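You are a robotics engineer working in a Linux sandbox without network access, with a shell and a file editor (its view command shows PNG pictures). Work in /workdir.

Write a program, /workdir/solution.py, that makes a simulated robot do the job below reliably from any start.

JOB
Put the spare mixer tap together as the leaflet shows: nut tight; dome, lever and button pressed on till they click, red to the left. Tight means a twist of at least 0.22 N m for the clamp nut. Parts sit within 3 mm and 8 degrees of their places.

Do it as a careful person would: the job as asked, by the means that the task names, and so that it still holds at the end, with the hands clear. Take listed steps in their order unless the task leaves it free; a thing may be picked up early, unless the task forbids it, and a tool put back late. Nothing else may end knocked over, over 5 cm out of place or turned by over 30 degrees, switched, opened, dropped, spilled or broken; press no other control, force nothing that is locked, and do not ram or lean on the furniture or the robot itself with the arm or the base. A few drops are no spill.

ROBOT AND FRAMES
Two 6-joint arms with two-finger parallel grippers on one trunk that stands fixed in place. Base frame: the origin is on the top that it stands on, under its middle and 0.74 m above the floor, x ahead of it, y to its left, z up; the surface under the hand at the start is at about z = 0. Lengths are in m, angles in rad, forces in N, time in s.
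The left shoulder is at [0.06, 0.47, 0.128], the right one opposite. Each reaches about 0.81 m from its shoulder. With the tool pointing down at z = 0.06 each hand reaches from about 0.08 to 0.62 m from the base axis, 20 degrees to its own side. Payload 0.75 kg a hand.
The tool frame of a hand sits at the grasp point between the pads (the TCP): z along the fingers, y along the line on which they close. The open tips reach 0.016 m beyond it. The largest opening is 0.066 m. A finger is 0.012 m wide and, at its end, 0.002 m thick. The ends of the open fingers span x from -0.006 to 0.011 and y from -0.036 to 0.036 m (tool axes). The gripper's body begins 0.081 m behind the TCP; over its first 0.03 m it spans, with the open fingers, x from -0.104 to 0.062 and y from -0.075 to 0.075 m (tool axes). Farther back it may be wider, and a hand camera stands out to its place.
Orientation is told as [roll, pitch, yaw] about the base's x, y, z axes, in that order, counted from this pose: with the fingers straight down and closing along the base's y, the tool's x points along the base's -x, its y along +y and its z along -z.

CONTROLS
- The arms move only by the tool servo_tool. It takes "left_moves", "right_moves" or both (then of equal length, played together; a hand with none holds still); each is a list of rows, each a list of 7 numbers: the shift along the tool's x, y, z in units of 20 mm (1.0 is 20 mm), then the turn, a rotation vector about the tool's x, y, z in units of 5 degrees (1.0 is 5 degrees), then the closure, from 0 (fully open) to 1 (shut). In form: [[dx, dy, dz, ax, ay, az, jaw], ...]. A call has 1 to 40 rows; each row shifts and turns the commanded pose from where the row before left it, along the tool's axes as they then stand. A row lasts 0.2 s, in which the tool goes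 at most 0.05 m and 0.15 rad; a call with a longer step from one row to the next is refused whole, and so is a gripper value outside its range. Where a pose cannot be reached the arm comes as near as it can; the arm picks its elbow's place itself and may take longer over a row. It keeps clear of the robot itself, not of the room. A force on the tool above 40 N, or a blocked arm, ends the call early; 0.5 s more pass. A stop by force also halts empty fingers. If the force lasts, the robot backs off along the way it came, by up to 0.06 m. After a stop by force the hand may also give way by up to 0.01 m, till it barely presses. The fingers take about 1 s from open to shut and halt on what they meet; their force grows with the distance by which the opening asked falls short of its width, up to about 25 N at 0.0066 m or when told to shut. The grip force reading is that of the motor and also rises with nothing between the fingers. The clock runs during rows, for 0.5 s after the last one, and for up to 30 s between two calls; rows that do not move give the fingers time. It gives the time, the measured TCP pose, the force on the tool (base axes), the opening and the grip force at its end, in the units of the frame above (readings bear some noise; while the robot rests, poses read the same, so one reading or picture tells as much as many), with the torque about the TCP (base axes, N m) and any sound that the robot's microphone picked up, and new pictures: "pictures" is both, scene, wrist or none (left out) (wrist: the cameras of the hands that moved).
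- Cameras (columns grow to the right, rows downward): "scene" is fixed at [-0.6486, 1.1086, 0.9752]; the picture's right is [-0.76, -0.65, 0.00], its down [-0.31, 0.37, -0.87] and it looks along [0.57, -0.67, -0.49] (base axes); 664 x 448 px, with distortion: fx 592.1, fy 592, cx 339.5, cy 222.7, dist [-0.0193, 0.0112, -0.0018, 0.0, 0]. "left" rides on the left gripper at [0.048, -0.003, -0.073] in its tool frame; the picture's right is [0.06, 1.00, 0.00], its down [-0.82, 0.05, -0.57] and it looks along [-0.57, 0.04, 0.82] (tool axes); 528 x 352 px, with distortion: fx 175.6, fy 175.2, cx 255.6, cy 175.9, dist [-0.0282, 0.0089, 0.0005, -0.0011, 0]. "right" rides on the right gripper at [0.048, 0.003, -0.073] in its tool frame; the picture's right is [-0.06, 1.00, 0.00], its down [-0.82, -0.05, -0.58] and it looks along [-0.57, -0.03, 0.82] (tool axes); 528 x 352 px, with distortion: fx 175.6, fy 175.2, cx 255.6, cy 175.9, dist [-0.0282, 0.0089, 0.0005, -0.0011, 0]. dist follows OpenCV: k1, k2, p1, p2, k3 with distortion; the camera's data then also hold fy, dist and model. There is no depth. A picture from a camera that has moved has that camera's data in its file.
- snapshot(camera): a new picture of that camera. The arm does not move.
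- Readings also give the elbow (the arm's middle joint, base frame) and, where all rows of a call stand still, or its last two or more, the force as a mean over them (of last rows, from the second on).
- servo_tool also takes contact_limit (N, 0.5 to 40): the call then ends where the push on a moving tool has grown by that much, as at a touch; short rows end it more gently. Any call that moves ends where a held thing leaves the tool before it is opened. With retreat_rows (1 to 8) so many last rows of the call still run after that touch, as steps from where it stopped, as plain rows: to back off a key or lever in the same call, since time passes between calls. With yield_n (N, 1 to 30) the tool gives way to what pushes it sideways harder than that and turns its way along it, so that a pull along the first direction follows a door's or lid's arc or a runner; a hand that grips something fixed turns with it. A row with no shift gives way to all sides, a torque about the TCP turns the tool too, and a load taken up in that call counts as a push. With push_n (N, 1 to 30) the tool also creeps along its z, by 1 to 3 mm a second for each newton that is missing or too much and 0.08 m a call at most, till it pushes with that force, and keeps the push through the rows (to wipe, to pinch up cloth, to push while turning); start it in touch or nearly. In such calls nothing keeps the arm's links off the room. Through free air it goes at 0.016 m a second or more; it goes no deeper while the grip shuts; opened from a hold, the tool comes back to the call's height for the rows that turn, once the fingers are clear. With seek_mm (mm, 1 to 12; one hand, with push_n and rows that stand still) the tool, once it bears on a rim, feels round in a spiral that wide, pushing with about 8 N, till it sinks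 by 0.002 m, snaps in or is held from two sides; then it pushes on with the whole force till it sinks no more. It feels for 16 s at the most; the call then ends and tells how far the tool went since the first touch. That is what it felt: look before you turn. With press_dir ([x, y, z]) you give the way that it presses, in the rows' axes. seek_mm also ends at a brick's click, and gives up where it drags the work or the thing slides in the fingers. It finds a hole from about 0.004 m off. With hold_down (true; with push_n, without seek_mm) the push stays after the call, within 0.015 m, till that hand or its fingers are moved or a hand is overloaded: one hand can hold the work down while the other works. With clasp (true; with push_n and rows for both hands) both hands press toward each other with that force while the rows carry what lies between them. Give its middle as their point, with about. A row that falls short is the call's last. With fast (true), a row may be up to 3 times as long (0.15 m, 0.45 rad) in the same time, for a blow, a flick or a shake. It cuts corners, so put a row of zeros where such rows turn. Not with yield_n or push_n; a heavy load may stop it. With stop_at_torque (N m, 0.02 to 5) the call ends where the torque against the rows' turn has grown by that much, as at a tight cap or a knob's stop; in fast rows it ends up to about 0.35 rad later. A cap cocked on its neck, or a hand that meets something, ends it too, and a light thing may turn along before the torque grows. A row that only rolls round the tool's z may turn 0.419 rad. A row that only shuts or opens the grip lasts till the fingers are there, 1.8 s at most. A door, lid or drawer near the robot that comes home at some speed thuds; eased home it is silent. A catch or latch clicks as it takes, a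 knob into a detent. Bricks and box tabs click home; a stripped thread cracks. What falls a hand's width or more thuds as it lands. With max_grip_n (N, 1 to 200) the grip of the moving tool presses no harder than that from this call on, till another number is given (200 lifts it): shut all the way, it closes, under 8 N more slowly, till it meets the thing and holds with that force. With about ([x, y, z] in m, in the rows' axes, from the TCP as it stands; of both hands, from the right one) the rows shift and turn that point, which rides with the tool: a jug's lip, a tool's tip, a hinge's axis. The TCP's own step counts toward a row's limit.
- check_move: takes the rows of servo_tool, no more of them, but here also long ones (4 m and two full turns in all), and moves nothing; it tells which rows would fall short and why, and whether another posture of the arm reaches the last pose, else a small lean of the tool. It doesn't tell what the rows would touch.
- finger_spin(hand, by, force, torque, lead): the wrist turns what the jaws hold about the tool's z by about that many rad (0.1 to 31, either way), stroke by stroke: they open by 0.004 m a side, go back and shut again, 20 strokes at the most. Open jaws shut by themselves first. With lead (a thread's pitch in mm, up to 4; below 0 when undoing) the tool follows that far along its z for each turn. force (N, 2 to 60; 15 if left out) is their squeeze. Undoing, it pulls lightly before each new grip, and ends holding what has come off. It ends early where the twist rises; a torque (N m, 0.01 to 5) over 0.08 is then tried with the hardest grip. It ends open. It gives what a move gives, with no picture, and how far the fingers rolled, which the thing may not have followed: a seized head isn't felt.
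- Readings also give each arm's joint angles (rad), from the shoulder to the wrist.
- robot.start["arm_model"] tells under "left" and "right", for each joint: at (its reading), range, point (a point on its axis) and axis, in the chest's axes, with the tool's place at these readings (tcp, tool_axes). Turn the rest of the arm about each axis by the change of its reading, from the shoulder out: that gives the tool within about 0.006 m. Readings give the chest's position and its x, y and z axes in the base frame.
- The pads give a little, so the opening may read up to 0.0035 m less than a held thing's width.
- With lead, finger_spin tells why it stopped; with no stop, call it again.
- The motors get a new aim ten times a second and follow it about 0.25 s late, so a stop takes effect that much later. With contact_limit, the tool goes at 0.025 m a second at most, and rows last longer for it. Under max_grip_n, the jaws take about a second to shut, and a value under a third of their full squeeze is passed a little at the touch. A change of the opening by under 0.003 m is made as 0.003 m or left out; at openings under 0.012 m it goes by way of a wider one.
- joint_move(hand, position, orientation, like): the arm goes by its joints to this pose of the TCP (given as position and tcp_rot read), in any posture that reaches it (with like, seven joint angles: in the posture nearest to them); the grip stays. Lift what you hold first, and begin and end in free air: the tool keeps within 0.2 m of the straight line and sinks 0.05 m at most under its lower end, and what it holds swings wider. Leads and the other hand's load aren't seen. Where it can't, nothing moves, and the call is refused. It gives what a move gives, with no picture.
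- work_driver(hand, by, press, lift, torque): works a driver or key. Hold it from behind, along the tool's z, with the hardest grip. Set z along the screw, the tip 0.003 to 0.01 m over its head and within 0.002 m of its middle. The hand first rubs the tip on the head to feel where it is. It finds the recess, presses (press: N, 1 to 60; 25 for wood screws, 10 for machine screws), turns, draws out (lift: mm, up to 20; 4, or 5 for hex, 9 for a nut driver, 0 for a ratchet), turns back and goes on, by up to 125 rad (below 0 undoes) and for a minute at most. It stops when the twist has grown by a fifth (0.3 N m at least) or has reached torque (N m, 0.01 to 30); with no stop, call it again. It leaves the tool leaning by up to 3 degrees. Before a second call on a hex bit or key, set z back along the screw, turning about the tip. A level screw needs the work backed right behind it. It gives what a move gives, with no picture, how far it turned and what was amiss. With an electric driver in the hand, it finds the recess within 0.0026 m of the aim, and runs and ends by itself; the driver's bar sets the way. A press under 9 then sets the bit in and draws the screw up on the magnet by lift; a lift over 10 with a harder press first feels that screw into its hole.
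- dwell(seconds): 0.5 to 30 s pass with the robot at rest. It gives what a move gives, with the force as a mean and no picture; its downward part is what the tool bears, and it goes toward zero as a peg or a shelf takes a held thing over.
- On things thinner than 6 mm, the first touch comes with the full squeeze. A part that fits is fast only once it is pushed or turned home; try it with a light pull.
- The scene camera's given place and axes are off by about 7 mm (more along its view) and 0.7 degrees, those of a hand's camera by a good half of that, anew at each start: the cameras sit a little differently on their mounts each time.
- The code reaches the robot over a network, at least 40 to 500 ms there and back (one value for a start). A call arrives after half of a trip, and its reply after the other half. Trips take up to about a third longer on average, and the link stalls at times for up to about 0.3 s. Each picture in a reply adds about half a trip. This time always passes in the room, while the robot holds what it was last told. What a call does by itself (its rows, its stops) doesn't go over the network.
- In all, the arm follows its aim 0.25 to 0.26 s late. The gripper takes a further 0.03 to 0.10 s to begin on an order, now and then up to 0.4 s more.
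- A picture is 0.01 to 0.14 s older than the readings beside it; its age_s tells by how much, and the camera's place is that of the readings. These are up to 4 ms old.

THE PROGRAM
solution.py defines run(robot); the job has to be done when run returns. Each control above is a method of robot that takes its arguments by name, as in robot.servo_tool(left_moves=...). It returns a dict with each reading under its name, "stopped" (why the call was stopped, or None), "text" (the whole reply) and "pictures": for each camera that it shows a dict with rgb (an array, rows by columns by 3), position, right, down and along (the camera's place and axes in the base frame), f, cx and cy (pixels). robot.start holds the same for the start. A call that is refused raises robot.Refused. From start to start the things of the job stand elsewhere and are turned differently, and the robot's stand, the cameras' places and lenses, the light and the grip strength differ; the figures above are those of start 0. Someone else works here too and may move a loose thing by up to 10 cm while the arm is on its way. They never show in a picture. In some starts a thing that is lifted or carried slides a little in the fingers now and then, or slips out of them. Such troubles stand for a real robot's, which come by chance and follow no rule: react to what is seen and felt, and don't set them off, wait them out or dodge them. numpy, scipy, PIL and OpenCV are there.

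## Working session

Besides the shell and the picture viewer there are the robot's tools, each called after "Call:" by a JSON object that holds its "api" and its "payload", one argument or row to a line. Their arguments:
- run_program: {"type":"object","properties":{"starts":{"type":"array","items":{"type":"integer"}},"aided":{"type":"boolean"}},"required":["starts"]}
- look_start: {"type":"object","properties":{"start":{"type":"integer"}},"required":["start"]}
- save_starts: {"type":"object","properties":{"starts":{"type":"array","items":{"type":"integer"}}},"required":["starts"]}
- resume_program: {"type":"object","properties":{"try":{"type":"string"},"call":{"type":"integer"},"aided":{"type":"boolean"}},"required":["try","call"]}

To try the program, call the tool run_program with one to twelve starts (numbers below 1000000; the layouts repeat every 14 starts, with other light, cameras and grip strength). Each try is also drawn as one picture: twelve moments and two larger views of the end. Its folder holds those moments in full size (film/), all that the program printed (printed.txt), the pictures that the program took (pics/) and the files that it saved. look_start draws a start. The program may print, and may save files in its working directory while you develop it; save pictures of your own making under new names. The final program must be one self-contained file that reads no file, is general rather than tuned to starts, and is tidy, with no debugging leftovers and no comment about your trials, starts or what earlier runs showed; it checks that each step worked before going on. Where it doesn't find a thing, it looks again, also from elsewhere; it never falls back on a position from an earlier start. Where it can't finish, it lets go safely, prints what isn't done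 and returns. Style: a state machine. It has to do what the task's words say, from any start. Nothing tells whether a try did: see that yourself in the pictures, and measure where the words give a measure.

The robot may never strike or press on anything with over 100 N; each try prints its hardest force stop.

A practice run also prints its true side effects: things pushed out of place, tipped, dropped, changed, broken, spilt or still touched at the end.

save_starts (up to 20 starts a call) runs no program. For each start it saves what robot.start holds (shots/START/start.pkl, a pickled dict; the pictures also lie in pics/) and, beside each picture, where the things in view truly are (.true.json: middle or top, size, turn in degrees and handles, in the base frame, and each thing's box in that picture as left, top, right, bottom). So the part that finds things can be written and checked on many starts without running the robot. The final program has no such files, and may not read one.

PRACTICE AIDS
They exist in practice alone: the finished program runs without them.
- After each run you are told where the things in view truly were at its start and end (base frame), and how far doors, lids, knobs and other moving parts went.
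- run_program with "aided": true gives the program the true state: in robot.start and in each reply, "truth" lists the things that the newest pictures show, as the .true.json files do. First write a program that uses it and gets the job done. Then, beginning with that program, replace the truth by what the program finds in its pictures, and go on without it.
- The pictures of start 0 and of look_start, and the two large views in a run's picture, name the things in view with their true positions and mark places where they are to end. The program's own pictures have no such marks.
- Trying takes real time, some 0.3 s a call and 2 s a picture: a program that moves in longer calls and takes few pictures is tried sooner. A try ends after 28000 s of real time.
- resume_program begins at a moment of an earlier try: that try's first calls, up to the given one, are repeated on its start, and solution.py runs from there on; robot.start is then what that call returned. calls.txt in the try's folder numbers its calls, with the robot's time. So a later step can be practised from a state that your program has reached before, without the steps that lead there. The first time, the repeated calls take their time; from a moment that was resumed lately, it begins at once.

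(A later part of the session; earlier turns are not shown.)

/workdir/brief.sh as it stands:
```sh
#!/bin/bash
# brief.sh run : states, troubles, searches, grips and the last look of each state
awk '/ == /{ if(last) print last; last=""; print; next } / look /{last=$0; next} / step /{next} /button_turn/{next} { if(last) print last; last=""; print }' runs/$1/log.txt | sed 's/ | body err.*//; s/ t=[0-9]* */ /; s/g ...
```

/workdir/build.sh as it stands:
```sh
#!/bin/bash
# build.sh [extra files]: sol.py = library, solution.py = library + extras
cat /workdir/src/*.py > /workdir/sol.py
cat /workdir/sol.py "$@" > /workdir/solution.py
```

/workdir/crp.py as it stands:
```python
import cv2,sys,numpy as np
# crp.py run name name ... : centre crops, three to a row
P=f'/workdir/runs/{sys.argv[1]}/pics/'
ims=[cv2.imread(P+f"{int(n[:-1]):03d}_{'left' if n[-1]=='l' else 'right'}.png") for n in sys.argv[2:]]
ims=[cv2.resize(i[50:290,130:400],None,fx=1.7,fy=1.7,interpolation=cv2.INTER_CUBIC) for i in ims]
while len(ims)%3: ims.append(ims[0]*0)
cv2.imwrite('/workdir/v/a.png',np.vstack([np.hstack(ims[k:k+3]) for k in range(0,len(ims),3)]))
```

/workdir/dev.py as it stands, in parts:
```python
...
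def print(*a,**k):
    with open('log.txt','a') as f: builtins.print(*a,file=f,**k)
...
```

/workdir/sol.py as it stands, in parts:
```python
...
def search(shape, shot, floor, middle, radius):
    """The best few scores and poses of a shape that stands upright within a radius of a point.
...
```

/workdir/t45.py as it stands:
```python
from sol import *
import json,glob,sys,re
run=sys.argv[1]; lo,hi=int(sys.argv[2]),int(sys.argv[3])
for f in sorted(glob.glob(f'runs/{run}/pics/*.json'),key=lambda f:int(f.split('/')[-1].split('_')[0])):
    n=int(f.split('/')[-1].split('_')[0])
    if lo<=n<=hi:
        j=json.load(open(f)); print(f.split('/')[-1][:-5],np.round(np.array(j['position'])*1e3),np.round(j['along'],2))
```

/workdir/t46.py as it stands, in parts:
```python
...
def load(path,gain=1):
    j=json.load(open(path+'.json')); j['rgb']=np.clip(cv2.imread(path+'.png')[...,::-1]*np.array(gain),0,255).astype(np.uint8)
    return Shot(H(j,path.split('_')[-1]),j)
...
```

```bash
cd /workdir && python t45.py 092_start89 800 860; python - <<'EOF'
import glob,re
fs=sorted(int(re.search(r'(\d+)_left',f)[1]) for f in glob.glob('/workdir/runs/092_start89/pics/*_left.png'))
import json
low=[n for n in fs if 790<n<885 and json.load(open(f'/workdir/runs/092_start89/pics/{n}_left.json'))['position'][2]<.16]
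print(low)
import os
os.system('cd /workdir; python crp.py 092_start89 '+' '.join(f'{n}l' for n in low[:9]))
EOF
```

```text
805_right [ 243. -141.  269.] [ 0.28  0.49 -0.82]
807_right [276. -79. 270.] [ 0.28  0.49 -0.82]
809_right [276. -81. 256.] [ 0.28  0.5  -0.82]
819_right [ 242. -140.  267.] [ 0.27  0.5  -0.82]
822_left [321. 239. 280.] [ 0.63  0.03 -0.78]
824_left [233. 240. 277.] [ 0.63  0.02 -0.78]
828_left [189. 192. 189.] [ 0.27  0.67 -0.69]
830_left [194. 202. 133.] [ 0.27  0.67 -0.69]
832_left [195. 209. 101.] [ 0.27  0.66 -0.7 ]
840_left [141. 243. 284.] [ 0.64 -0.   -0.77]
844_left [186. 197. 194.] [ 0.33  0.64 -0.7 ]
846_left [187. 206. 141.] [ 0.33  0.63 -0.7 ]
848_left [189. 210. 108.] [ 0.33  0.63 -0.7 ]
852_left [191. 211.  91.] [ 0.32  0.64 -0.7 ]
857_left [140. 242. 283.] [ 0.64 -0.   -0.77]
[830, 832, 846, 848, 852, 872, 874, 878, 882]
```

View /workdir/v/a.png

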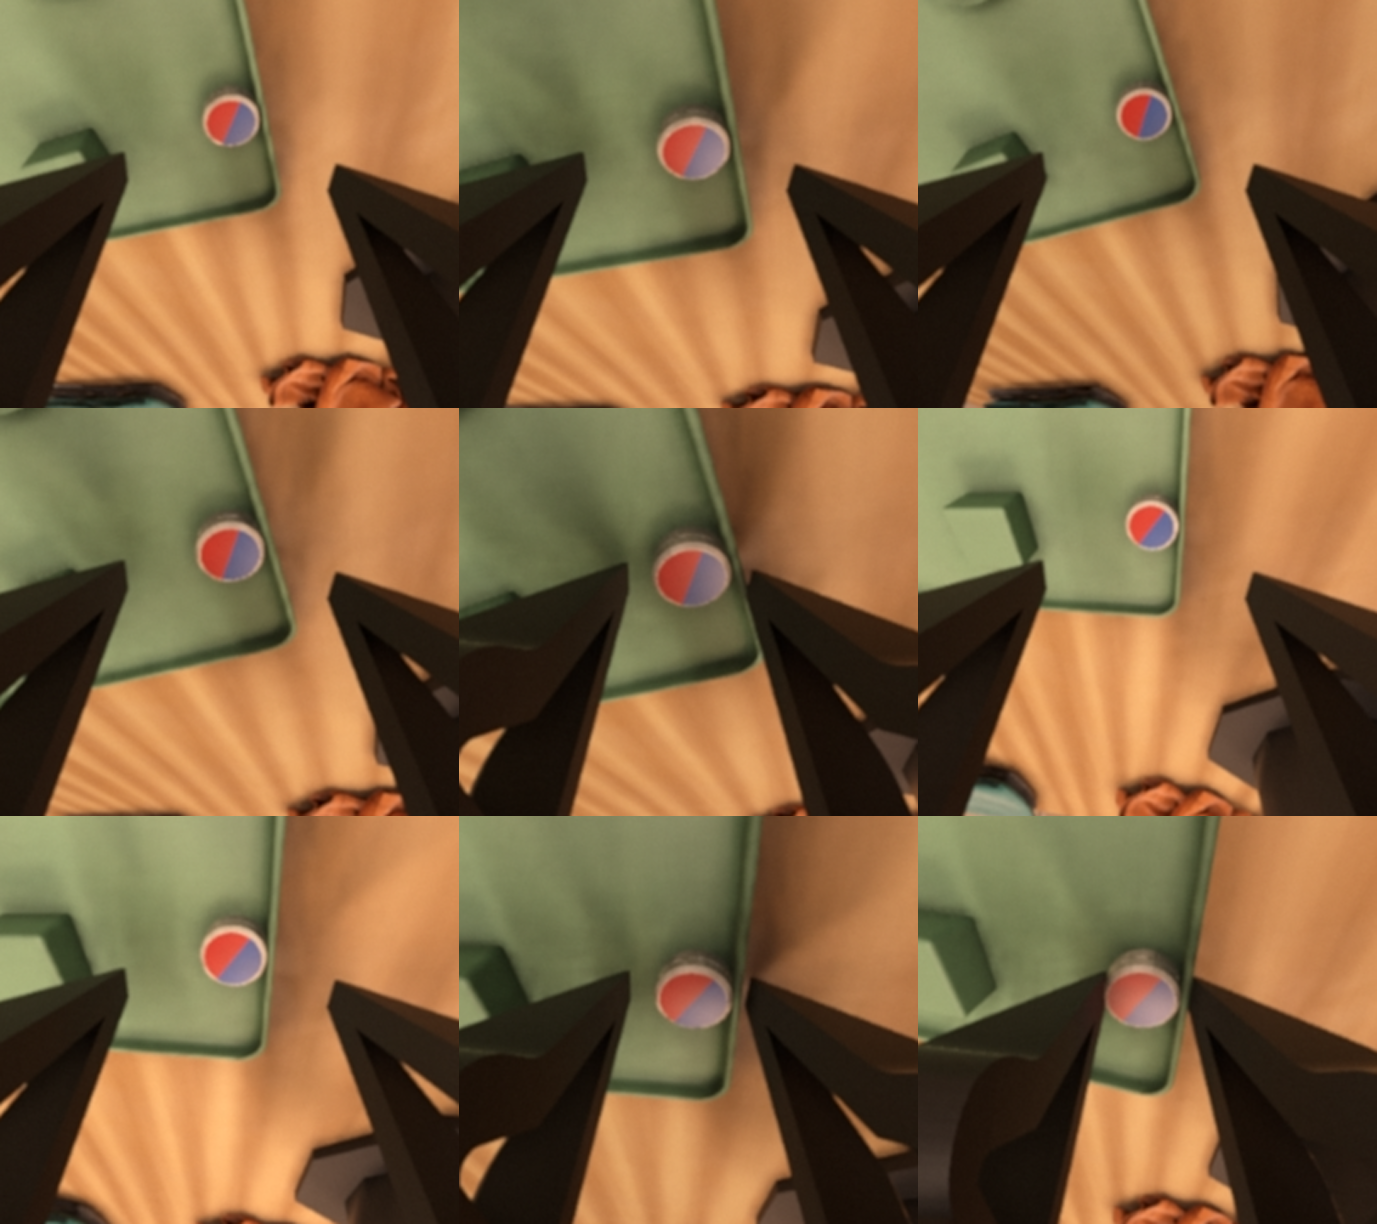

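```bash
cd /workdir && ./build.sh dev.py x5.py && awk 'length>120' sol.py; python -c "import solution; print('ok')"
```

```text
ok
```

Call:
{"api": "run_program", "payload": {
  "starts": [89,506,552,518,544,557,507,533],
  "aided": true
}}

```text
start 89: the program ran to its end; ended at 1172 s after 609 calls; force stops 2, the hardest at 41 N; side effects: none; picture: runs/096_start89/film.png
truly, at the start (base frame, m): tap body middle [0.294, -0.041, 0.054], turned 3.0 degrees; base seal middle [0.256, 0.189, 0.014], turned -88.0 degrees; chrome plinth middle [0.253, -0.223, 0.009], turned -87.0 degrees; bearing ring middle [0.344, 0.192, 0.015], turned -88.0 degrees; swivel spout middle [0.374, 0.281, 0.033], turned -88.0 degrees; bearing ring middle [0.432, 0.195, 0.015], turned -88.0 degrees; tap cartridge middle [0.432, -0.301, 0.036], turned -87.0 degrees; clamp nut middle [0.341, -0.218, 0.012], turned -87.0 degrees; chrome dome middle [0.429, -0.213, 0.015], turned -87.0 degrees; tap lever middle [0.298, -0.309, 0.018], turned -87.0 degrees; index button middle [0.217, 0.272, 0.01], turned 145.0 degrees; yellow tray middle [0.343, -0.262, 0.006], turned -87.0 degrees; green tray middle [0.343, 0.236, 0.013], turned -88.0 degrees; tap leaflet middle [0.603, -0.001, 0.133], turned -90.0 degrees
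truly, at the end (base frame, m): tap body middle [0.294, -0.04, 0.054], turned 3.0 degrees; base seal middle [0.294, -0.04, 0.034], turned -118.0 degrees; chrome plinth middle [0.294, -0.04, 0.041], turned -71.0 degrees; bearing ring middle [0.294, -0.04, 0.095], turned -110.0 degrees; swivel spout middle [0.297, -0.103, 0.079], turned 3.0 degrees; bearing ring middle [0.294, -0.04, 0.049], turned -126.0 degrees; clamp nut middle [0.294, -0.04, 0.105], turned -33.0 degrees; chrome dome middle [0.294, -0.04, 0.111], turned -53.0 degrees; tap lever middle [0.295, -0.073, 0.137], turned 3.0 degrees; index button middle [0.294, -0.04, 0.151], turned 2.0 degrees; yellow tray middle [0.343, -0.262, 0.006], turned -87.0 degrees; green tray middle [0.341, 0.236, 0.013], turned -88.0 degrees; yellow tea towel middle [0.288, -0.587, 0.028], its own corners [[0.285, -0.63, 0.001], [0.256, -0.708, 0.001], [0.338, -0.592, 0.001], [0.334, -0.453, 0.001]], 19% lying open

start 506: the program ran to its end; ended at 1286 s after 661 calls; force stops 1, the hardest at 40 N; side effects: none; picture: runs/096_start506/film.png
truly, at the start (base frame, m): tap body middle [0.36, -0.014, 0.054], turned 50.0 degrees; base seal middle [0.252, 0.191, 0.014], turned -90.0 degrees; chrome plinth middle [0.243, -0.206, 0.009], turned -91.0 degrees; bearing ring middle [0.34, 0.191, 0.015], turned -90.0 degrees; swivel spout middle [0.372, 0.279, 0.033], turned -90.0 degrees; bearing ring middle [0.428, 0.191, 0.015], turned -90.0 degrees; tap cartridge middle [0.416, -0.296, 0.036], turned -91.0 degrees; clamp nut middle [0.331, -0.207, 0.012], turned -91.0 degrees; chrome dome middle [0.419, -0.208, 0.015], turned -91.0 degrees; tap lever middle [0.282, -0.295, 0.018], turned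 -91.0 degrees; index button middle [0.23, 0.358, 0.006], turned -160.0 degrees; yellow tray middle [0.33, -0.251, 0.006], turned -91.0 degrees; green tray middle [0.34, 0.235, 0.013], turned -90.0 degrees; tap leaflet middle [0.615, -0.015, 0.133], turned -90.0 degrees; yellow tea towel middle [0.288, -0.587, 0.028], its own corners [[0.285, -0.63, 0.001], [0.256, -0.708, 0.001], [0.338, -0.592, 0.001], [0.334, -0.453, 0.001]], 19% lying open
truly, at the end (base frame, m): tap body middle [0.357, -0.012, 0.054], turned 49.0 degrees; base seal middle [0.357, -0.013, 0.034], turned -111.0 degrees; chrome plinth middle [0.357, -0.013, 0.041], turned -82.0 degrees; bearing ring middle [0.357, -0.012, 0.094], turned -106.0 degrees; swivel spout middle [0.404, -0.054, 0.079], turned 48.0 degrees; bearing ring middle [0.358, -0.012, 0.049], turned -121.0 degrees; clamp nut middle [0.357, -0.012, 0.105], turned -112.0 degrees; chrome dome middle [0.357, -0.012, 0.111], turned -64.0 degrees; tap lever middle [0.382, -0.033, 0.137], turned 50.0 degrees; index button middle [0.357, -0.012, 0.151], turned 46.0 degrees; yellow tray middle [0.33, -0.251, 0.006], turned -91.0 degrees; green tray middle [0.339, 0.235, 0.013], turned -90.0 degrees; yellow tea towel middle [0.288, -0.587, 0.028], its own corners [[0.285, -0.63, 0.001], [0.256, -0.708, 0.001], [0.338, -0.592, 0.001], [0.334, -0.453, 0.001]], 19% lying open

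start 552: the program ran to its end; ended at 1164 s after 614 calls; force stops 2, the hardest at 45 N; side effects: none; picture: runs/096_start552/film.png
truly, at the start (base frame, m): tap body middle [0.284, -0.021, 0.054], turned 114.0 degrees; base seal middle [0.261, 0.187, 0.014], turned -88.0 degrees; chrome plinth middle [0.245, -0.236, 0.009], turned -88.0 degrees; bearing ring middle [0.349, 0.19, 0.015], turned -88.0 degrees; swivel spout middle [0.378, 0.279, 0.033], turned -88.0 degrees; bearing ring middle [0.437, 0.193, 0.015], turned -88.0 degrees; tap cartridge middle [0.423, -0.319, 0.036], turned -88.0 degrees; clamp nut middle [0.333, -0.234, 0.012], turned -88.0 degrees; chrome dome middle [0.421, -0.231, 0.015], turned -88.0 degrees; tap lever middle [0.289, -0.323, 0.018], turned -88.0 degrees; index button middle [0.276, 0.376, 0.006], turned -89.0 degrees; yellow tray middle [0.335, -0.277, 0.006], turned -88.0 degrees; green tray middle [0.348, 0.234, 0.013], turned -88.0 degrees; tap leaflet middle [0.61, -0.052, 0.133], turned -89.0 degrees; yellow tea towel middle [0.288, -0.587, 0.028], its own corners [[0.285, -0.63, 0.001], [0.256, -0.708, 0.001], [0.338, -0.592, 0.001], [0.334, -0.452, 0.001]], 19% lying open
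truly, at the end (base frame, m): tap body middle [0.284, -0.02, 0.054], turned 114.0 degrees; base seal middle [0.283, -0.021, 0.034], turned -92.0 degrees; chrome plinth middle [0.284, -0.02, 0.041], turned -70.0 degrees; bearing ring middle [0.283, -0.02, 0.095], turned -111.0 degrees; swivel spout middle [0.342, 0.005, 0.079], turned 113.0 degrees; bearing ring middle [0.284, -0.02, 0.049], turned -126.0 degrees; chrome dome middle [0.284, -0.02, 0.111], turned -52.0 degrees; tap lever middle [0.314, -0.007, 0.137], turned 113.0 degrees; index button middle [0.284, -0.02, 0.151], turned 113.0 degrees; yellow tray middle [0.335, -0.277, 0.006], turned -88.0 degrees; green tray middle [0.347, 0.235, 0.013], turned -88.0 degrees; yellow tea towel middle [0.288, -0.587, 0.028], its own corners [[0.285, -0.63, 0.001], [0.256, -0.708, 0.001], [0.338, -0.592, 0.001], [0.334, -0.452, 0.001]], 19% lying open

start 518: the program ran to its end; ended at 1525 s after 749 calls; force stops 0; side effects: none; picture: runs/096_start518/film.png
truly, at the start (base frame, m): tap body middle [0.352, -0.004, 0.054], turned -153.0 degrees; base seal middle [0.241, 0.176, 0.014], turned -89.0 degrees; chrome plinth middle [0.249, -0.229, 0.009], turned -91.0 degrees; bearing ring middle [0.329, 0.177, 0.015], turned -89.0 degrees; swivel spout middle [0.359, 0.266, 0.033], turned -89.0 degrees; bearing ring middle [0.417, 0.179, 0.015], turned -89.0 degrees; tap cartridge middle [0.422, -0.319, 0.036], turned -91.0 degrees; clamp nut middle [0.337, -0.23, 0.012], turned -91.0 degrees; chrome dome middle [0.425, -0.232, 0.015], turned -91.0 degrees; tap lever middle [0.288, -0.318, 0.018], turned -91.0 degrees; index button middle [0.2, 0.373, 0.006], turned -87.0 degrees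; green tray middle [0.328, 0.221, 0.013], turned -89.0 degrees; yellow tray middle [0.336, -0.274, 0.006], turned -91.0 degrees; tap leaflet middle [0.607, 0.015, 0.133], turned -90.0 degrees
truly, at the end (base frame, m): tap body middle [0.351, -0.007, 0.054], turned -155.0 degrees; chrome plinth middle [0.35, -0.008, 0.041], turned -140.0 degrees; swivel spout middle [0.325, 0.05, 0.079], turned -155.0 degrees; chrome dome middle [0.351, -0.007, 0.111], turned -62.0 degrees; tap lever middle [0.337, 0.022, 0.137], turned -155.0 degrees; index button middle [0.351, -0.007, 0.151], turned -158.0 degrees; yellow tray middle [0.336, -0.274, 0.006], turned -91.0 degrees; green tray middle [0.327, 0.222, 0.013], turned -89.0 degrees; yellow tea towel middle [0.288, -0.587, 0.028], its own corners [[0.285, -0.63, 0.001], [0.256, -0.708, 0.001], [0.338, -0.592, 0.001], [0.334, -0.452, 0.001]], 19% lying open

start 544: the program ran to its end; ended at 1169 s after 650 calls; force stops 0; side effects: none; picture: runs/096_start544/film.png
truly, at the start (base frame, m): tap body middle [0.331, 0.006, 0.054], turned 74.0 degrees; base seal middle [0.252, 0.191, 0.014], turned -90.0 degrees; chrome plinth middle [0.257, -0.203, 0.009], turned -96.0 degrees; bearing ring middle [0.34, 0.191, 0.015], turned -90.0 degrees; swivel spout middle [0.372, 0.279, 0.033], turned -90.0 degrees; bearing ring middle [0.428, 0.191, 0.015], turned -90.0 degrees; tap cartridge middle [0.422, -0.307, 0.036], turned -96.0 degrees; clamp nut middle [0.345, -0.211, 0.012], turned -96.0 degrees; chrome dome middle [0.432, -0.22, 0.015], turned -96.0 degrees; tap lever middle [0.289, -0.294, 0.018], turned -96.0 degrees; index button middle [0.25, 0.309, 0.01], turned 174.0 degrees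; green tray middle [0.34, 0.235, 0.013], turned -90.0 degrees; yellow tray middle [0.34, -0.255, 0.006], turned -96.0 degrees; tap leaflet middle [0.615, -0.015, 0.133], turned -90.0 degrees
truly, at the end (base frame, m): tap body middle [0.328, 0.005, 0.054], turned 74.0 degrees; base seal middle [0.328, 0.005, 0.034], turned -92.0 degrees; chrome plinth middle [0.328, 0.004, 0.041], turned -95.0 degrees; bearing ring middle [0.328, 0.005, 0.094], turned -106.0 degrees; swivel spout middle [0.388, -0.013, 0.079], turned 73.0 degrees; bearing ring middle [0.328, 0.005, 0.049], turned -106.0 degrees; chrome dome middle [0.328, 0.005, 0.111], turned -67.0 degrees; tap lever middle [0.36, -0.004, 0.137], turned 74.0 degrees; index button middle [0.328, 0.005, 0.151], turned 74.0 degrees; yellow tray middle [0.341, -0.256, 0.006], turned -95.0 degrees; green tray middle [0.34, 0.235, 0.013], turned -90.0 degrees; yellow tea towel middle [0.288, -0.587, 0.028], its own corners [[0.285, -0.63, 0.001], [0.256, -0.708, 0.001], [0.338, -0.592, 0.001], [0.334, -0.452, 0.001]], 19% lying open

start 557: the program ran to its end; ended at 1358 s after 728 calls; force stops 0; side effects: none; picture: runs/096_start557/film.png
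truly, at the start (base frame, m): tap body middle [0.397, -0.018, 0.054], turned 70.0 degrees; base seal middle [0.262, 0.172, 0.014], turned -82.0 degrees; chrome plinth middle [0.251, -0.212, 0.009], turned -94.0 degrees; bearing ring middle [0.349, 0.184, 0.015], turned -82.0 degrees; swivel spout middle [0.369, 0.276, 0.033], turned -82.0 degrees; bearing ring middle [0.436, 0.196, 0.015], turned -82.0 degrees; tap cartridge middle [0.419, -0.311, 0.036], turned -94.0 degrees; clamp nut middle [0.338, -0.218, 0.012], turned -94.0 degrees; chrome dome middle [0.426, -0.223, 0.015], turned -94.0 degrees; tap lever middle [0.285, -0.303, 0.018], turned -94.0 degrees; index button middle [0.214, 0.25, 0.01], turned -9.0 degrees; yellow tray middle [0.336, -0.262, 0.006], turned -94.0 degrees; green tray middle [0.343, 0.228, 0.013], turned -82.0 degrees; tap leaflet middle [0.616, -0.016, 0.133], turned -90.0 degrees; yellow tea towel middle [0.288, -0.587, 0.028], its own corners [[0.285, -0.63, 0.001], [0.256, -0.708, 0.001], [0.338, -0.592, 0.001], [0.334, -0.453, 0.001]], 19% lying open
truly, at the end (base frame, m): tap body middle [0.388, -0.022, 0.054], turned 73.0 degrees; base seal middle [0.388, -0.022, 0.034], turned -84.0 degrees; chrome plinth middle [0.389, -0.022, 0.041], turned -96.0 degrees; bearing ring middle [0.388, -0.022, 0.095], turned -89.0 degrees; swivel spout middle [0.449, -0.04, 0.079], turned 73.0 degrees; bearing ring middle [0.388, -0.021, 0.049], turned -111.0 degrees; clamp nut middle [0.388, -0.022, 0.105], turned -166.0 degrees; chrome dome middle [0.388, -0.022, 0.111], turned -70.0 degrees; tap lever middle [0.42, -0.03, 0.137], turned 74.0 degrees; index button middle [0.389, -0.021, 0.151], turned 73.0 degrees; yellow tray middle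 [0.336, -0.262, 0.006], turned -94.0 degrees; green tray middle [0.341, 0.228, 0.013], turned -82.0 degrees; yellow tea towel middle [0.288, -0.587, 0.028], its own corners [[0.285, -0.63, 0.001], [0.256, -0.708, 0.001], [0.338, -0.592, 0.001], [0.334, -0.453, 0.001]], 19% lying open

start 507: the program ran to its end; ended at 1100 s after 616 calls; force stops 2, the hardest at 40 N; side effects: none; picture: runs/096_start507/film.png
truly, at the start (base frame, m): tap body middle [0.282, 0.0, 0.054], turned -130.0 degrees; base seal middle [0.252, 0.191, 0.014], turned -90.0 degrees; chrome plinth middle [0.252, -0.221, 0.009], turned -90.0 degrees; bearing ring middle [0.34, 0.191, 0.015], turned -90.0 degrees; swivel spout middle [0.372, 0.279, 0.033], turned -90.0 degrees; bearing ring middle [0.428, 0.191, 0.015], turned -90.0 degrees; tap cartridge middle [0.427, -0.309, 0.036], turned -90.0 degrees; clamp nut middle [0.34, -0.221, 0.012], turned -90.0 degrees; chrome dome middle [0.428, -0.221, 0.015], turned -90.0 degrees; tap lever middle [0.292, -0.309, 0.018], turned -90.0 degrees; index button middle [0.271, 0.378, 0.006], turned 40.0 degrees; yellow tray middle [0.34, -0.265, 0.006], turned -90.0 degrees; green tray middle [0.34, 0.235, 0.013], turned -90.0 degrees; tap leaflet middle [0.606, -0.002, 0.133], turned -87.0 degrees
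truly, at the end (base frame, m): tap body middle [0.283, 0.0, 0.054], turned -130.0 degrees; base seal middle [0.283, 0.001, 0.034], turned -94.0 degrees; chrome plinth middle [0.283, 0.0, 0.041], turned -74.0 degrees; bearing ring middle [0.283, 0.0, 0.095], turned -111.0 degrees; swivel spout middle [0.235, 0.041, 0.079], turned -131.0 degrees; bearing ring middle [0.283, 0.0, 0.049], turned -127.0 degrees; chrome dome middle [0.283, 0.0, 0.111], turned -54.0 degrees; tap lever middle [0.258, 0.022, 0.137], turned -131.0 degrees; index button middle [0.283, 0.001, 0.151], turned -131.0 degrees; yellow tray middle [0.34, -0.265, 0.006], turned -90.0 degrees; green tray middle [0.339, 0.235, 0.013], turned -90.0 degrees; yellow tea towel middle [0.288, -0.587, 0.028], its own corners [[0.285, -0.63, 0.001], [0.256, -0.708, 0.001], [0.338, -0.592, 0.001], [0.334, -0.452, 0.001]], 19% lying open

start 533: the program ran to its end; ended at 1250 s after 634 calls; force stops 2, the hardest at 44 N; side effects: none; picture: runs/096_start533/film.png
truly, at the start (base frame, m): tap body middle [0.29, -0.002, 0.054], turned 135.0 degrees; base seal middle [0.249, 0.197, 0.014], turned -91.0 degrees; chrome plinth middle [0.252, -0.218, 0.009], turned -89.0 degrees; bearing ring middle [0.337, 0.196, 0.015], turned -91.0 degrees; swivel spout middle [0.371, 0.283, 0.033], turned -91.0 degrees; bearing ring middle [0.425, 0.194, 0.015], turned -91.0 degrees; tap cartridge middle [0.428, -0.303, 0.036], turned -89.0 degrees; clamp nut middle [0.34, -0.216, 0.012], turned -89.0 degrees; chrome dome middle [0.427, -0.215, 0.015], turned -89.0 degrees; tap lever middle [0.294, -0.305, 0.018], turned -89.0 degrees; index button middle [0.26, 0.381, 0.006], turned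 152.0 degrees; green tray middle [0.338, 0.24, 0.013], turned -91.0 degrees; yellow tray middle [0.34, -0.26, 0.006], turned -89.0 degrees; tap leaflet middle [0.604, -0.001, 0.133], turned -90.0 degrees
truly, at the end (base frame, m): tap body middle [0.289, -0.003, 0.054], turned 136.0 degrees; base seal middle [0.289, -0.003, 0.034], turned -94.0 degrees; chrome plinth middle [0.289, -0.003, 0.041], turned -69.0 degrees; bearing ring middle [0.289, -0.003, 0.095], turned -111.0 degrees; swivel spout middle [0.333, 0.042, 0.079], turned 135.0 degrees; bearing ring middle [0.289, -0.003, 0.049], turned -124.0 degrees; chrome dome middle [0.289, -0.003, 0.111], turned -54.0 degrees; tap lever middle [0.312, 0.021, 0.137], turned 135.0 degrees; index button middle [0.289, -0.002, 0.151], turned 135.0 degrees; yellow tray middle [0.34, -0.26, 0.006], turned -89.0 degrees; green tray middle [0.338, 0.24, 0.013], turned -91.0 degrees; yellow tea towel middle [0.288, -0.587, 0.028], its own corners [[0.285, -0.63, 0.001], [0.256, -0.708, 0.001], [0.338, -0.592, 0.001], [0.334, -0.453, 0.001]], 19% lying open
```

```bash
cd /workdir; for r in runs/096_*; do echo "== $r: snaps $(grep -c -i 'snap\|click' $r/log.txt)"; grep -v "^[0-9 ]\|^CHECK" $r/log.txt | cut -c1-130; grep -i "torque\|twist" $r/log.txt | tail -2 | cut -c1-170; done
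```

```text
== runs/096_start506: snaps 3
base seal, pick: the base seal is not seen where it should be
chrome plinth, pick: the chrome plinth is not seen where it should be
swivel spout, carry: stopped in row 4 (left hand): the held thing left the tool; the commanded pose is now the measured one
   >> 478 servo_tool ['stopped in row 8 (right hand): the torque grew by the amount asked; the commanded pose is now the measured one']
   >> 479 servo_tool ['stopped in row 3 (right hand): the torque grew by the amount asked; the commanded pose is now the measured one']
== runs/096_start507: snaps 3
   >> 434 servo_tool ['stopped in row 4 (right hand): the torque grew by the amount asked; the commanded pose is now the measured one']
   >> 435 servo_tool ['stopped in row 3 (right hand): the torque grew by the amount asked; the commanded pose is now the measured one']
== runs/096_start518: snaps 3
chrome plinth, carry: stopped in row 16 (right hand): the held thing left the tool; the commanded pose is now the measured one
chrome plinth, fasten: it hangs on the rim
lever, pick: the lever is not seen where it should be
   >> 498 servo_tool ['stopped in row 4 (right hand): the torque grew by the amount asked; the commanded pose is now the measured one']
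   >> 499 servo_tool ['stopped in row 3 (right hand): the torque grew by the amount asked; the commanded pose is now the measured one']
== runs/096_start533: snaps 3
swivel spout, carry: stopped in row 5 (left hand): the held thing left the tool; the commanded pose is now the measured one
   >> 452 servo_tool ['stopped in row 3 (right hand): the torque grew by the amount asked; the commanded pose is now the measured one']
   >> 453 servo_tool ['stopped in row 3 (right hand): the torque grew by the amount asked; the commanded pose is now the measured one']
== runs/096_start544: snaps 3
base seal, check: it is not down in its place
lever, carry: stopped in row 5 (right hand): the held thing left the tool; the commanded pose is now the measured one
   >> 441 servo_tool ['stopped in row 4 (right hand): the torque grew by the amount asked; the commanded pose is now the measured one']
   >> 442 servo_tool ['stopped in row 3 (right hand): the torque grew by the amount asked; the commanded pose is now the measured one']
== runs/096_start552: snaps 3
swivel spout, carry: stopped in row 5 (left hand): the held thing left the tool; the commanded pose is now the measured one
   >> 439 servo_tool ['stopped in row 4 (right hand): the torque grew by the amount asked; the commanded pose is now the measured one']
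   >> 440 servo_tool ['stopped in row 3 (right hand): the torque grew by the amount asked; the commanded pose is now the measured one']
== runs/096_start557: snaps 3
base seal, check: it is not down in its place
base seal, check: it is not down in its place
base seal, check: it is not down in its place
   >> 548 servo_tool ['stopped in row 27 (right hand): the torque grew by the amount asked; the commanded pose is now the measured one']
   >> 549 servo_tool ['stopped in row 3 (right hand): the torque grew by the amount asked; the commanded pose is now the measured one']
== runs/096_start89: snaps 3
   >> 415 servo_tool ['stopped in row 12 (right hand): the torque grew by the amount asked; the commanded pose is now the measured one']
   >> 416 servo_tool ['stopped in row 3 (right hand): the torque grew by the amount asked; the commanded pose is now the measured one']
```

```bash
cd /workdir && ./brief.sh 096_start557 150 | sed -n '/base seal SET/,/chrome plinth FIND/p'; echo; ./brief.sh 096_start544 150 | sed -n '/base seal SET/,/chrome plinth FIND/p'
```

```text
31 == base seal SET
37 look l y0.91 body:0.8 seal:0.82 ON [ 0.7 0.9 114.1] y-73.2 t0.3 | seal err [ 4.5 -1.4 0.5] y83 true z114 tilt0
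40 grip (14,) -> 13.899999999999999
43 look l g1.0 y0.92 body:0.83 seal:0.8 ON [ -0.5 0.9 107.2] y-73.2 t0.5 | seal err [4.3 0.2 1.6] y84 true z106 tilt1
43 ON TAP? True (array([ -1.33, -0.46, 105.35]), 1)
43 == base seal FASTEN
50 look r g0.96 body:0.84 seal:0.7 ON [ -0.4 0.6 106.8] y-73.1 t0.6 | seal err [ 4.2 -0.6 1.2] y84 true z106 tilt1
65 == base seal CHECK
68 look r g0.87 y1.0 body:0.82 seal:0.68 ON [ -0.1 0.1 101. ] y-73.1 t15.1 | seal err [ 3.9 -0.9 9.3] y82 true z92 tilt14
68 ON TAP? True (array([ -0.28, 0.53, 100.99]), 17)
base seal, check: it is not down in its place
68 == base seal RECOVER
69 grip (80.0,) -> 66.0
73 look r g0.86 y1.0 body:0.81 seal:0.76 ON [ -0.3 0.4 101.1] y-70.6 t17.0 | seal err [ 3.4 -1.3 9.4] y85 true z92 tilt14
73 ON TAP? True (array([ 0.2 , -0.01, 99.98]), 24)
73 == base seal FASTEN
80 look l y0.96 body:0.8 seal:0.89 ON [ -0.1 -0.3 101.4] y-74.2 t14.9 | seal err [ 3.9 -0.7 9.7] y82 true z92 tilt14
86 grip (46,) -> 45.900000000000006
95 == base seal CHECK
98 look l g1.0 y0.92 body:0.86 seal:0.76 ON [-0.1 0.1 91.6] y-74.2 t9.1 | seal err [3. 0.3 6.9] y85 true z85 tilt9
98 ON TAP? True (array([ 0.91, 1.68, 94.35]), 7)
base seal, check: it is not down in its place
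98 == base seal RECOVER
99 grip (80.0,) -> 66.0
103 look l g1.0 y0.93 body:0.89 seal:0.74 ON [ 0.6 1.3 93.5] y-73.1 t7.5 | seal err [2.3 1.4 8.8] y86 true z85 tilt9
103 ON TAP? True (array([-0.09, 0.26, 91.64]), 5)
103 == base seal FASTEN
110 look r g0.98 body:0.75 seal:0.76 ON [-0.5 -0.2 91. ] y-73.1 t8.1 | seal err [ 3.9 -0.2 6.3] y86 true z85 tilt9
127 == base seal CHECK
130 look r g0.87 y1.0 body:0.86 seal:0.67 ON [-0.1 0. 63.9] y-73.1 t7.6 | seal err [ 4. -0.6 4.1] y84 true z60 tilt6
130 ON TAP? True (array([ 0.24, -0.04, 59.46]), 1)
base seal, check: it is not down in its place
130 == base seal RECOVER
131 grip (80.0,) -> 66.0
135 look r g0.82 y1.0 body:0.85 seal:0.76 ON [ 0.2 -0. 60.2] y-73.1 t1.0 | seal err [ 4.1 -0.8 0.5] y84 true z60 tilt6
135 ON TAP? True (array([ 0.26, -0.02, 59.49]), 1)
135 == base seal FASTEN
139 look r g0.98 body:0.73 seal:0.66 ON [-0.2 0.1 61.1] y-73.1 t1.1 | seal err [ 3.9 -1.1 1.4] y84 true z60 tilt6
158 == base seal CHECK
161 look r g0.87 y1.0 body:0.84 seal:0.84 ON [-0.1 0.1 31.2] y-73.1 t0.0 | seal err [ 4. -1. -0.6] y84 true z32 tilt0
161 == chrome plinth FIND

31 == base seal SET
37 look l y0.86 body:0.82 seal:0.89 ON [ 0.8 -0.4 113.2] y-72.7 t0.3 | seal err [-5.7 -3. 0.1] y92 true z113 tilt0
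41 grip (14,) -> 13.899999999999999
44 look l g1.0 y0.9 body:0.87 seal:0.92 ON [ 0.1 0.6 105.5] y-72.9 t2.6 | seal err [-5. -3.8 1.5] y91 true z104 tilt3
44 ON TAP? True (array([ -0.49, -0.24, 104.29]), 2)
44 == base seal FASTEN
48 look l g0.93 y0.9 body:0.86 seal:0.8 ON [ 0.1 0.5 105.4] y-72.5 t2.6 | seal err [-5.3 -4. 1.4] y92 true z104 tilt3
64 == base seal CHECK
67 look l g1.0 y0.9 body:0.83 seal:0.9 ON [-0.3 0.3 68.2] y-72.5 t1.5 | seal err [-5.6 -4.3 0.1] y92 true z68 tilt1
67 ON TAP? True (array([-0.02, 0.75, 69.81]), 2)
base seal, check: it is not down in its place
67 == base seal RECOVER
68 grip (80.0,) -> 66.0
72 look l g1.0 y0.88 body:0.83 seal:0.93 ON [-0.1 0.8 69.5] y-72.7 t1.6 | seal err [-6.1 -4. 1.5] y91 true z68 tilt1
72 ON TAP? True (array([-0.22, 0.62, 69.15]), 1)
72 == base seal FASTEN
76 look l g1.0 y0.93 body:0.78 seal:1.0 ON [ 0.1 1. 69.6] y-72.7 t1.2 | seal err [-6.1 -4. 1.5] y92 true z68 tilt1
96 == base seal CHECK
99 look l g1.0 y0.9 body:0.78 seal:0.93 ON [ 0.1 0. 31.5] y-72.7 t0.0 | seal err [-6.2 -4.6 -0.5] y92 true z32 tilt0
99 == chrome plinth FIND
```

```bash
cd /workdir && ./build.sh && awk 'length>120' solution.py; python -c "import solution; print('ok')"; grep -n -i "truth\|open(\|pickle\|debug\|start [0-9]" solution.py; rm -rf bak/src_097; cp -r src bak/src_097; cp solution.py bak/solution_097.py; diff bak/solution_092.py solution.py
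```

```text
ok
368a369
> TABLE = (-0.235, -0.38, 5.18)
381a383,388
> def tones(rgb):
>     """The colour of each pixel, told like those of the paints."""
>     logs = np.log(np.float32(rgb) + 8)
>     return np.dstack([np.diff(cv2.GaussianBlur(logs, (0, 0), 0.5)), logs.max(2)])
> 
> 
440a448,456
>     def white_balance(self):
>         """The gains for red, green and blue that give the commonest colour beyond the fingers that of the table."""
>         colours = tones(self.rgb)[:140][self.free[:140] > 0]
>         mode = np.median(colours, 0)
>         for _ in range(5):
>             mode = np.average(colours, 0, np.exp(-0.5 * (((colours - mode) / PAINTS["wood"][1]) ** 2).sum(1)))
>         green, blue, light = np.clip(mode - TABLE, [-0.2, -0.2, -0.45], [0.2, 0.2, 0.45])
>         return np.exp(np.array([green, 0, -blue]) - light)
> 
444,445c460
<         logs = np.log(self.rgb.astype(np.float32) + 8)
<         colour = np.dstack([np.diff(cv2.GaussianBlur(logs, (0, 0), 0.5)), logs.max(2)])
---
>         colour = tones(np.minimum((self.rgb + 8.0) * self.hand.gains - 8, 255))
451c466
<         light = logs.mean(2)
---
>         light = np.log(np.float32(self.rgb) + 8).mean(2)
683a699
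>         self.gains = np.ones(3)     # the camera's white balance
1651a1668
>             hand.gains = shot.white_balance()
```

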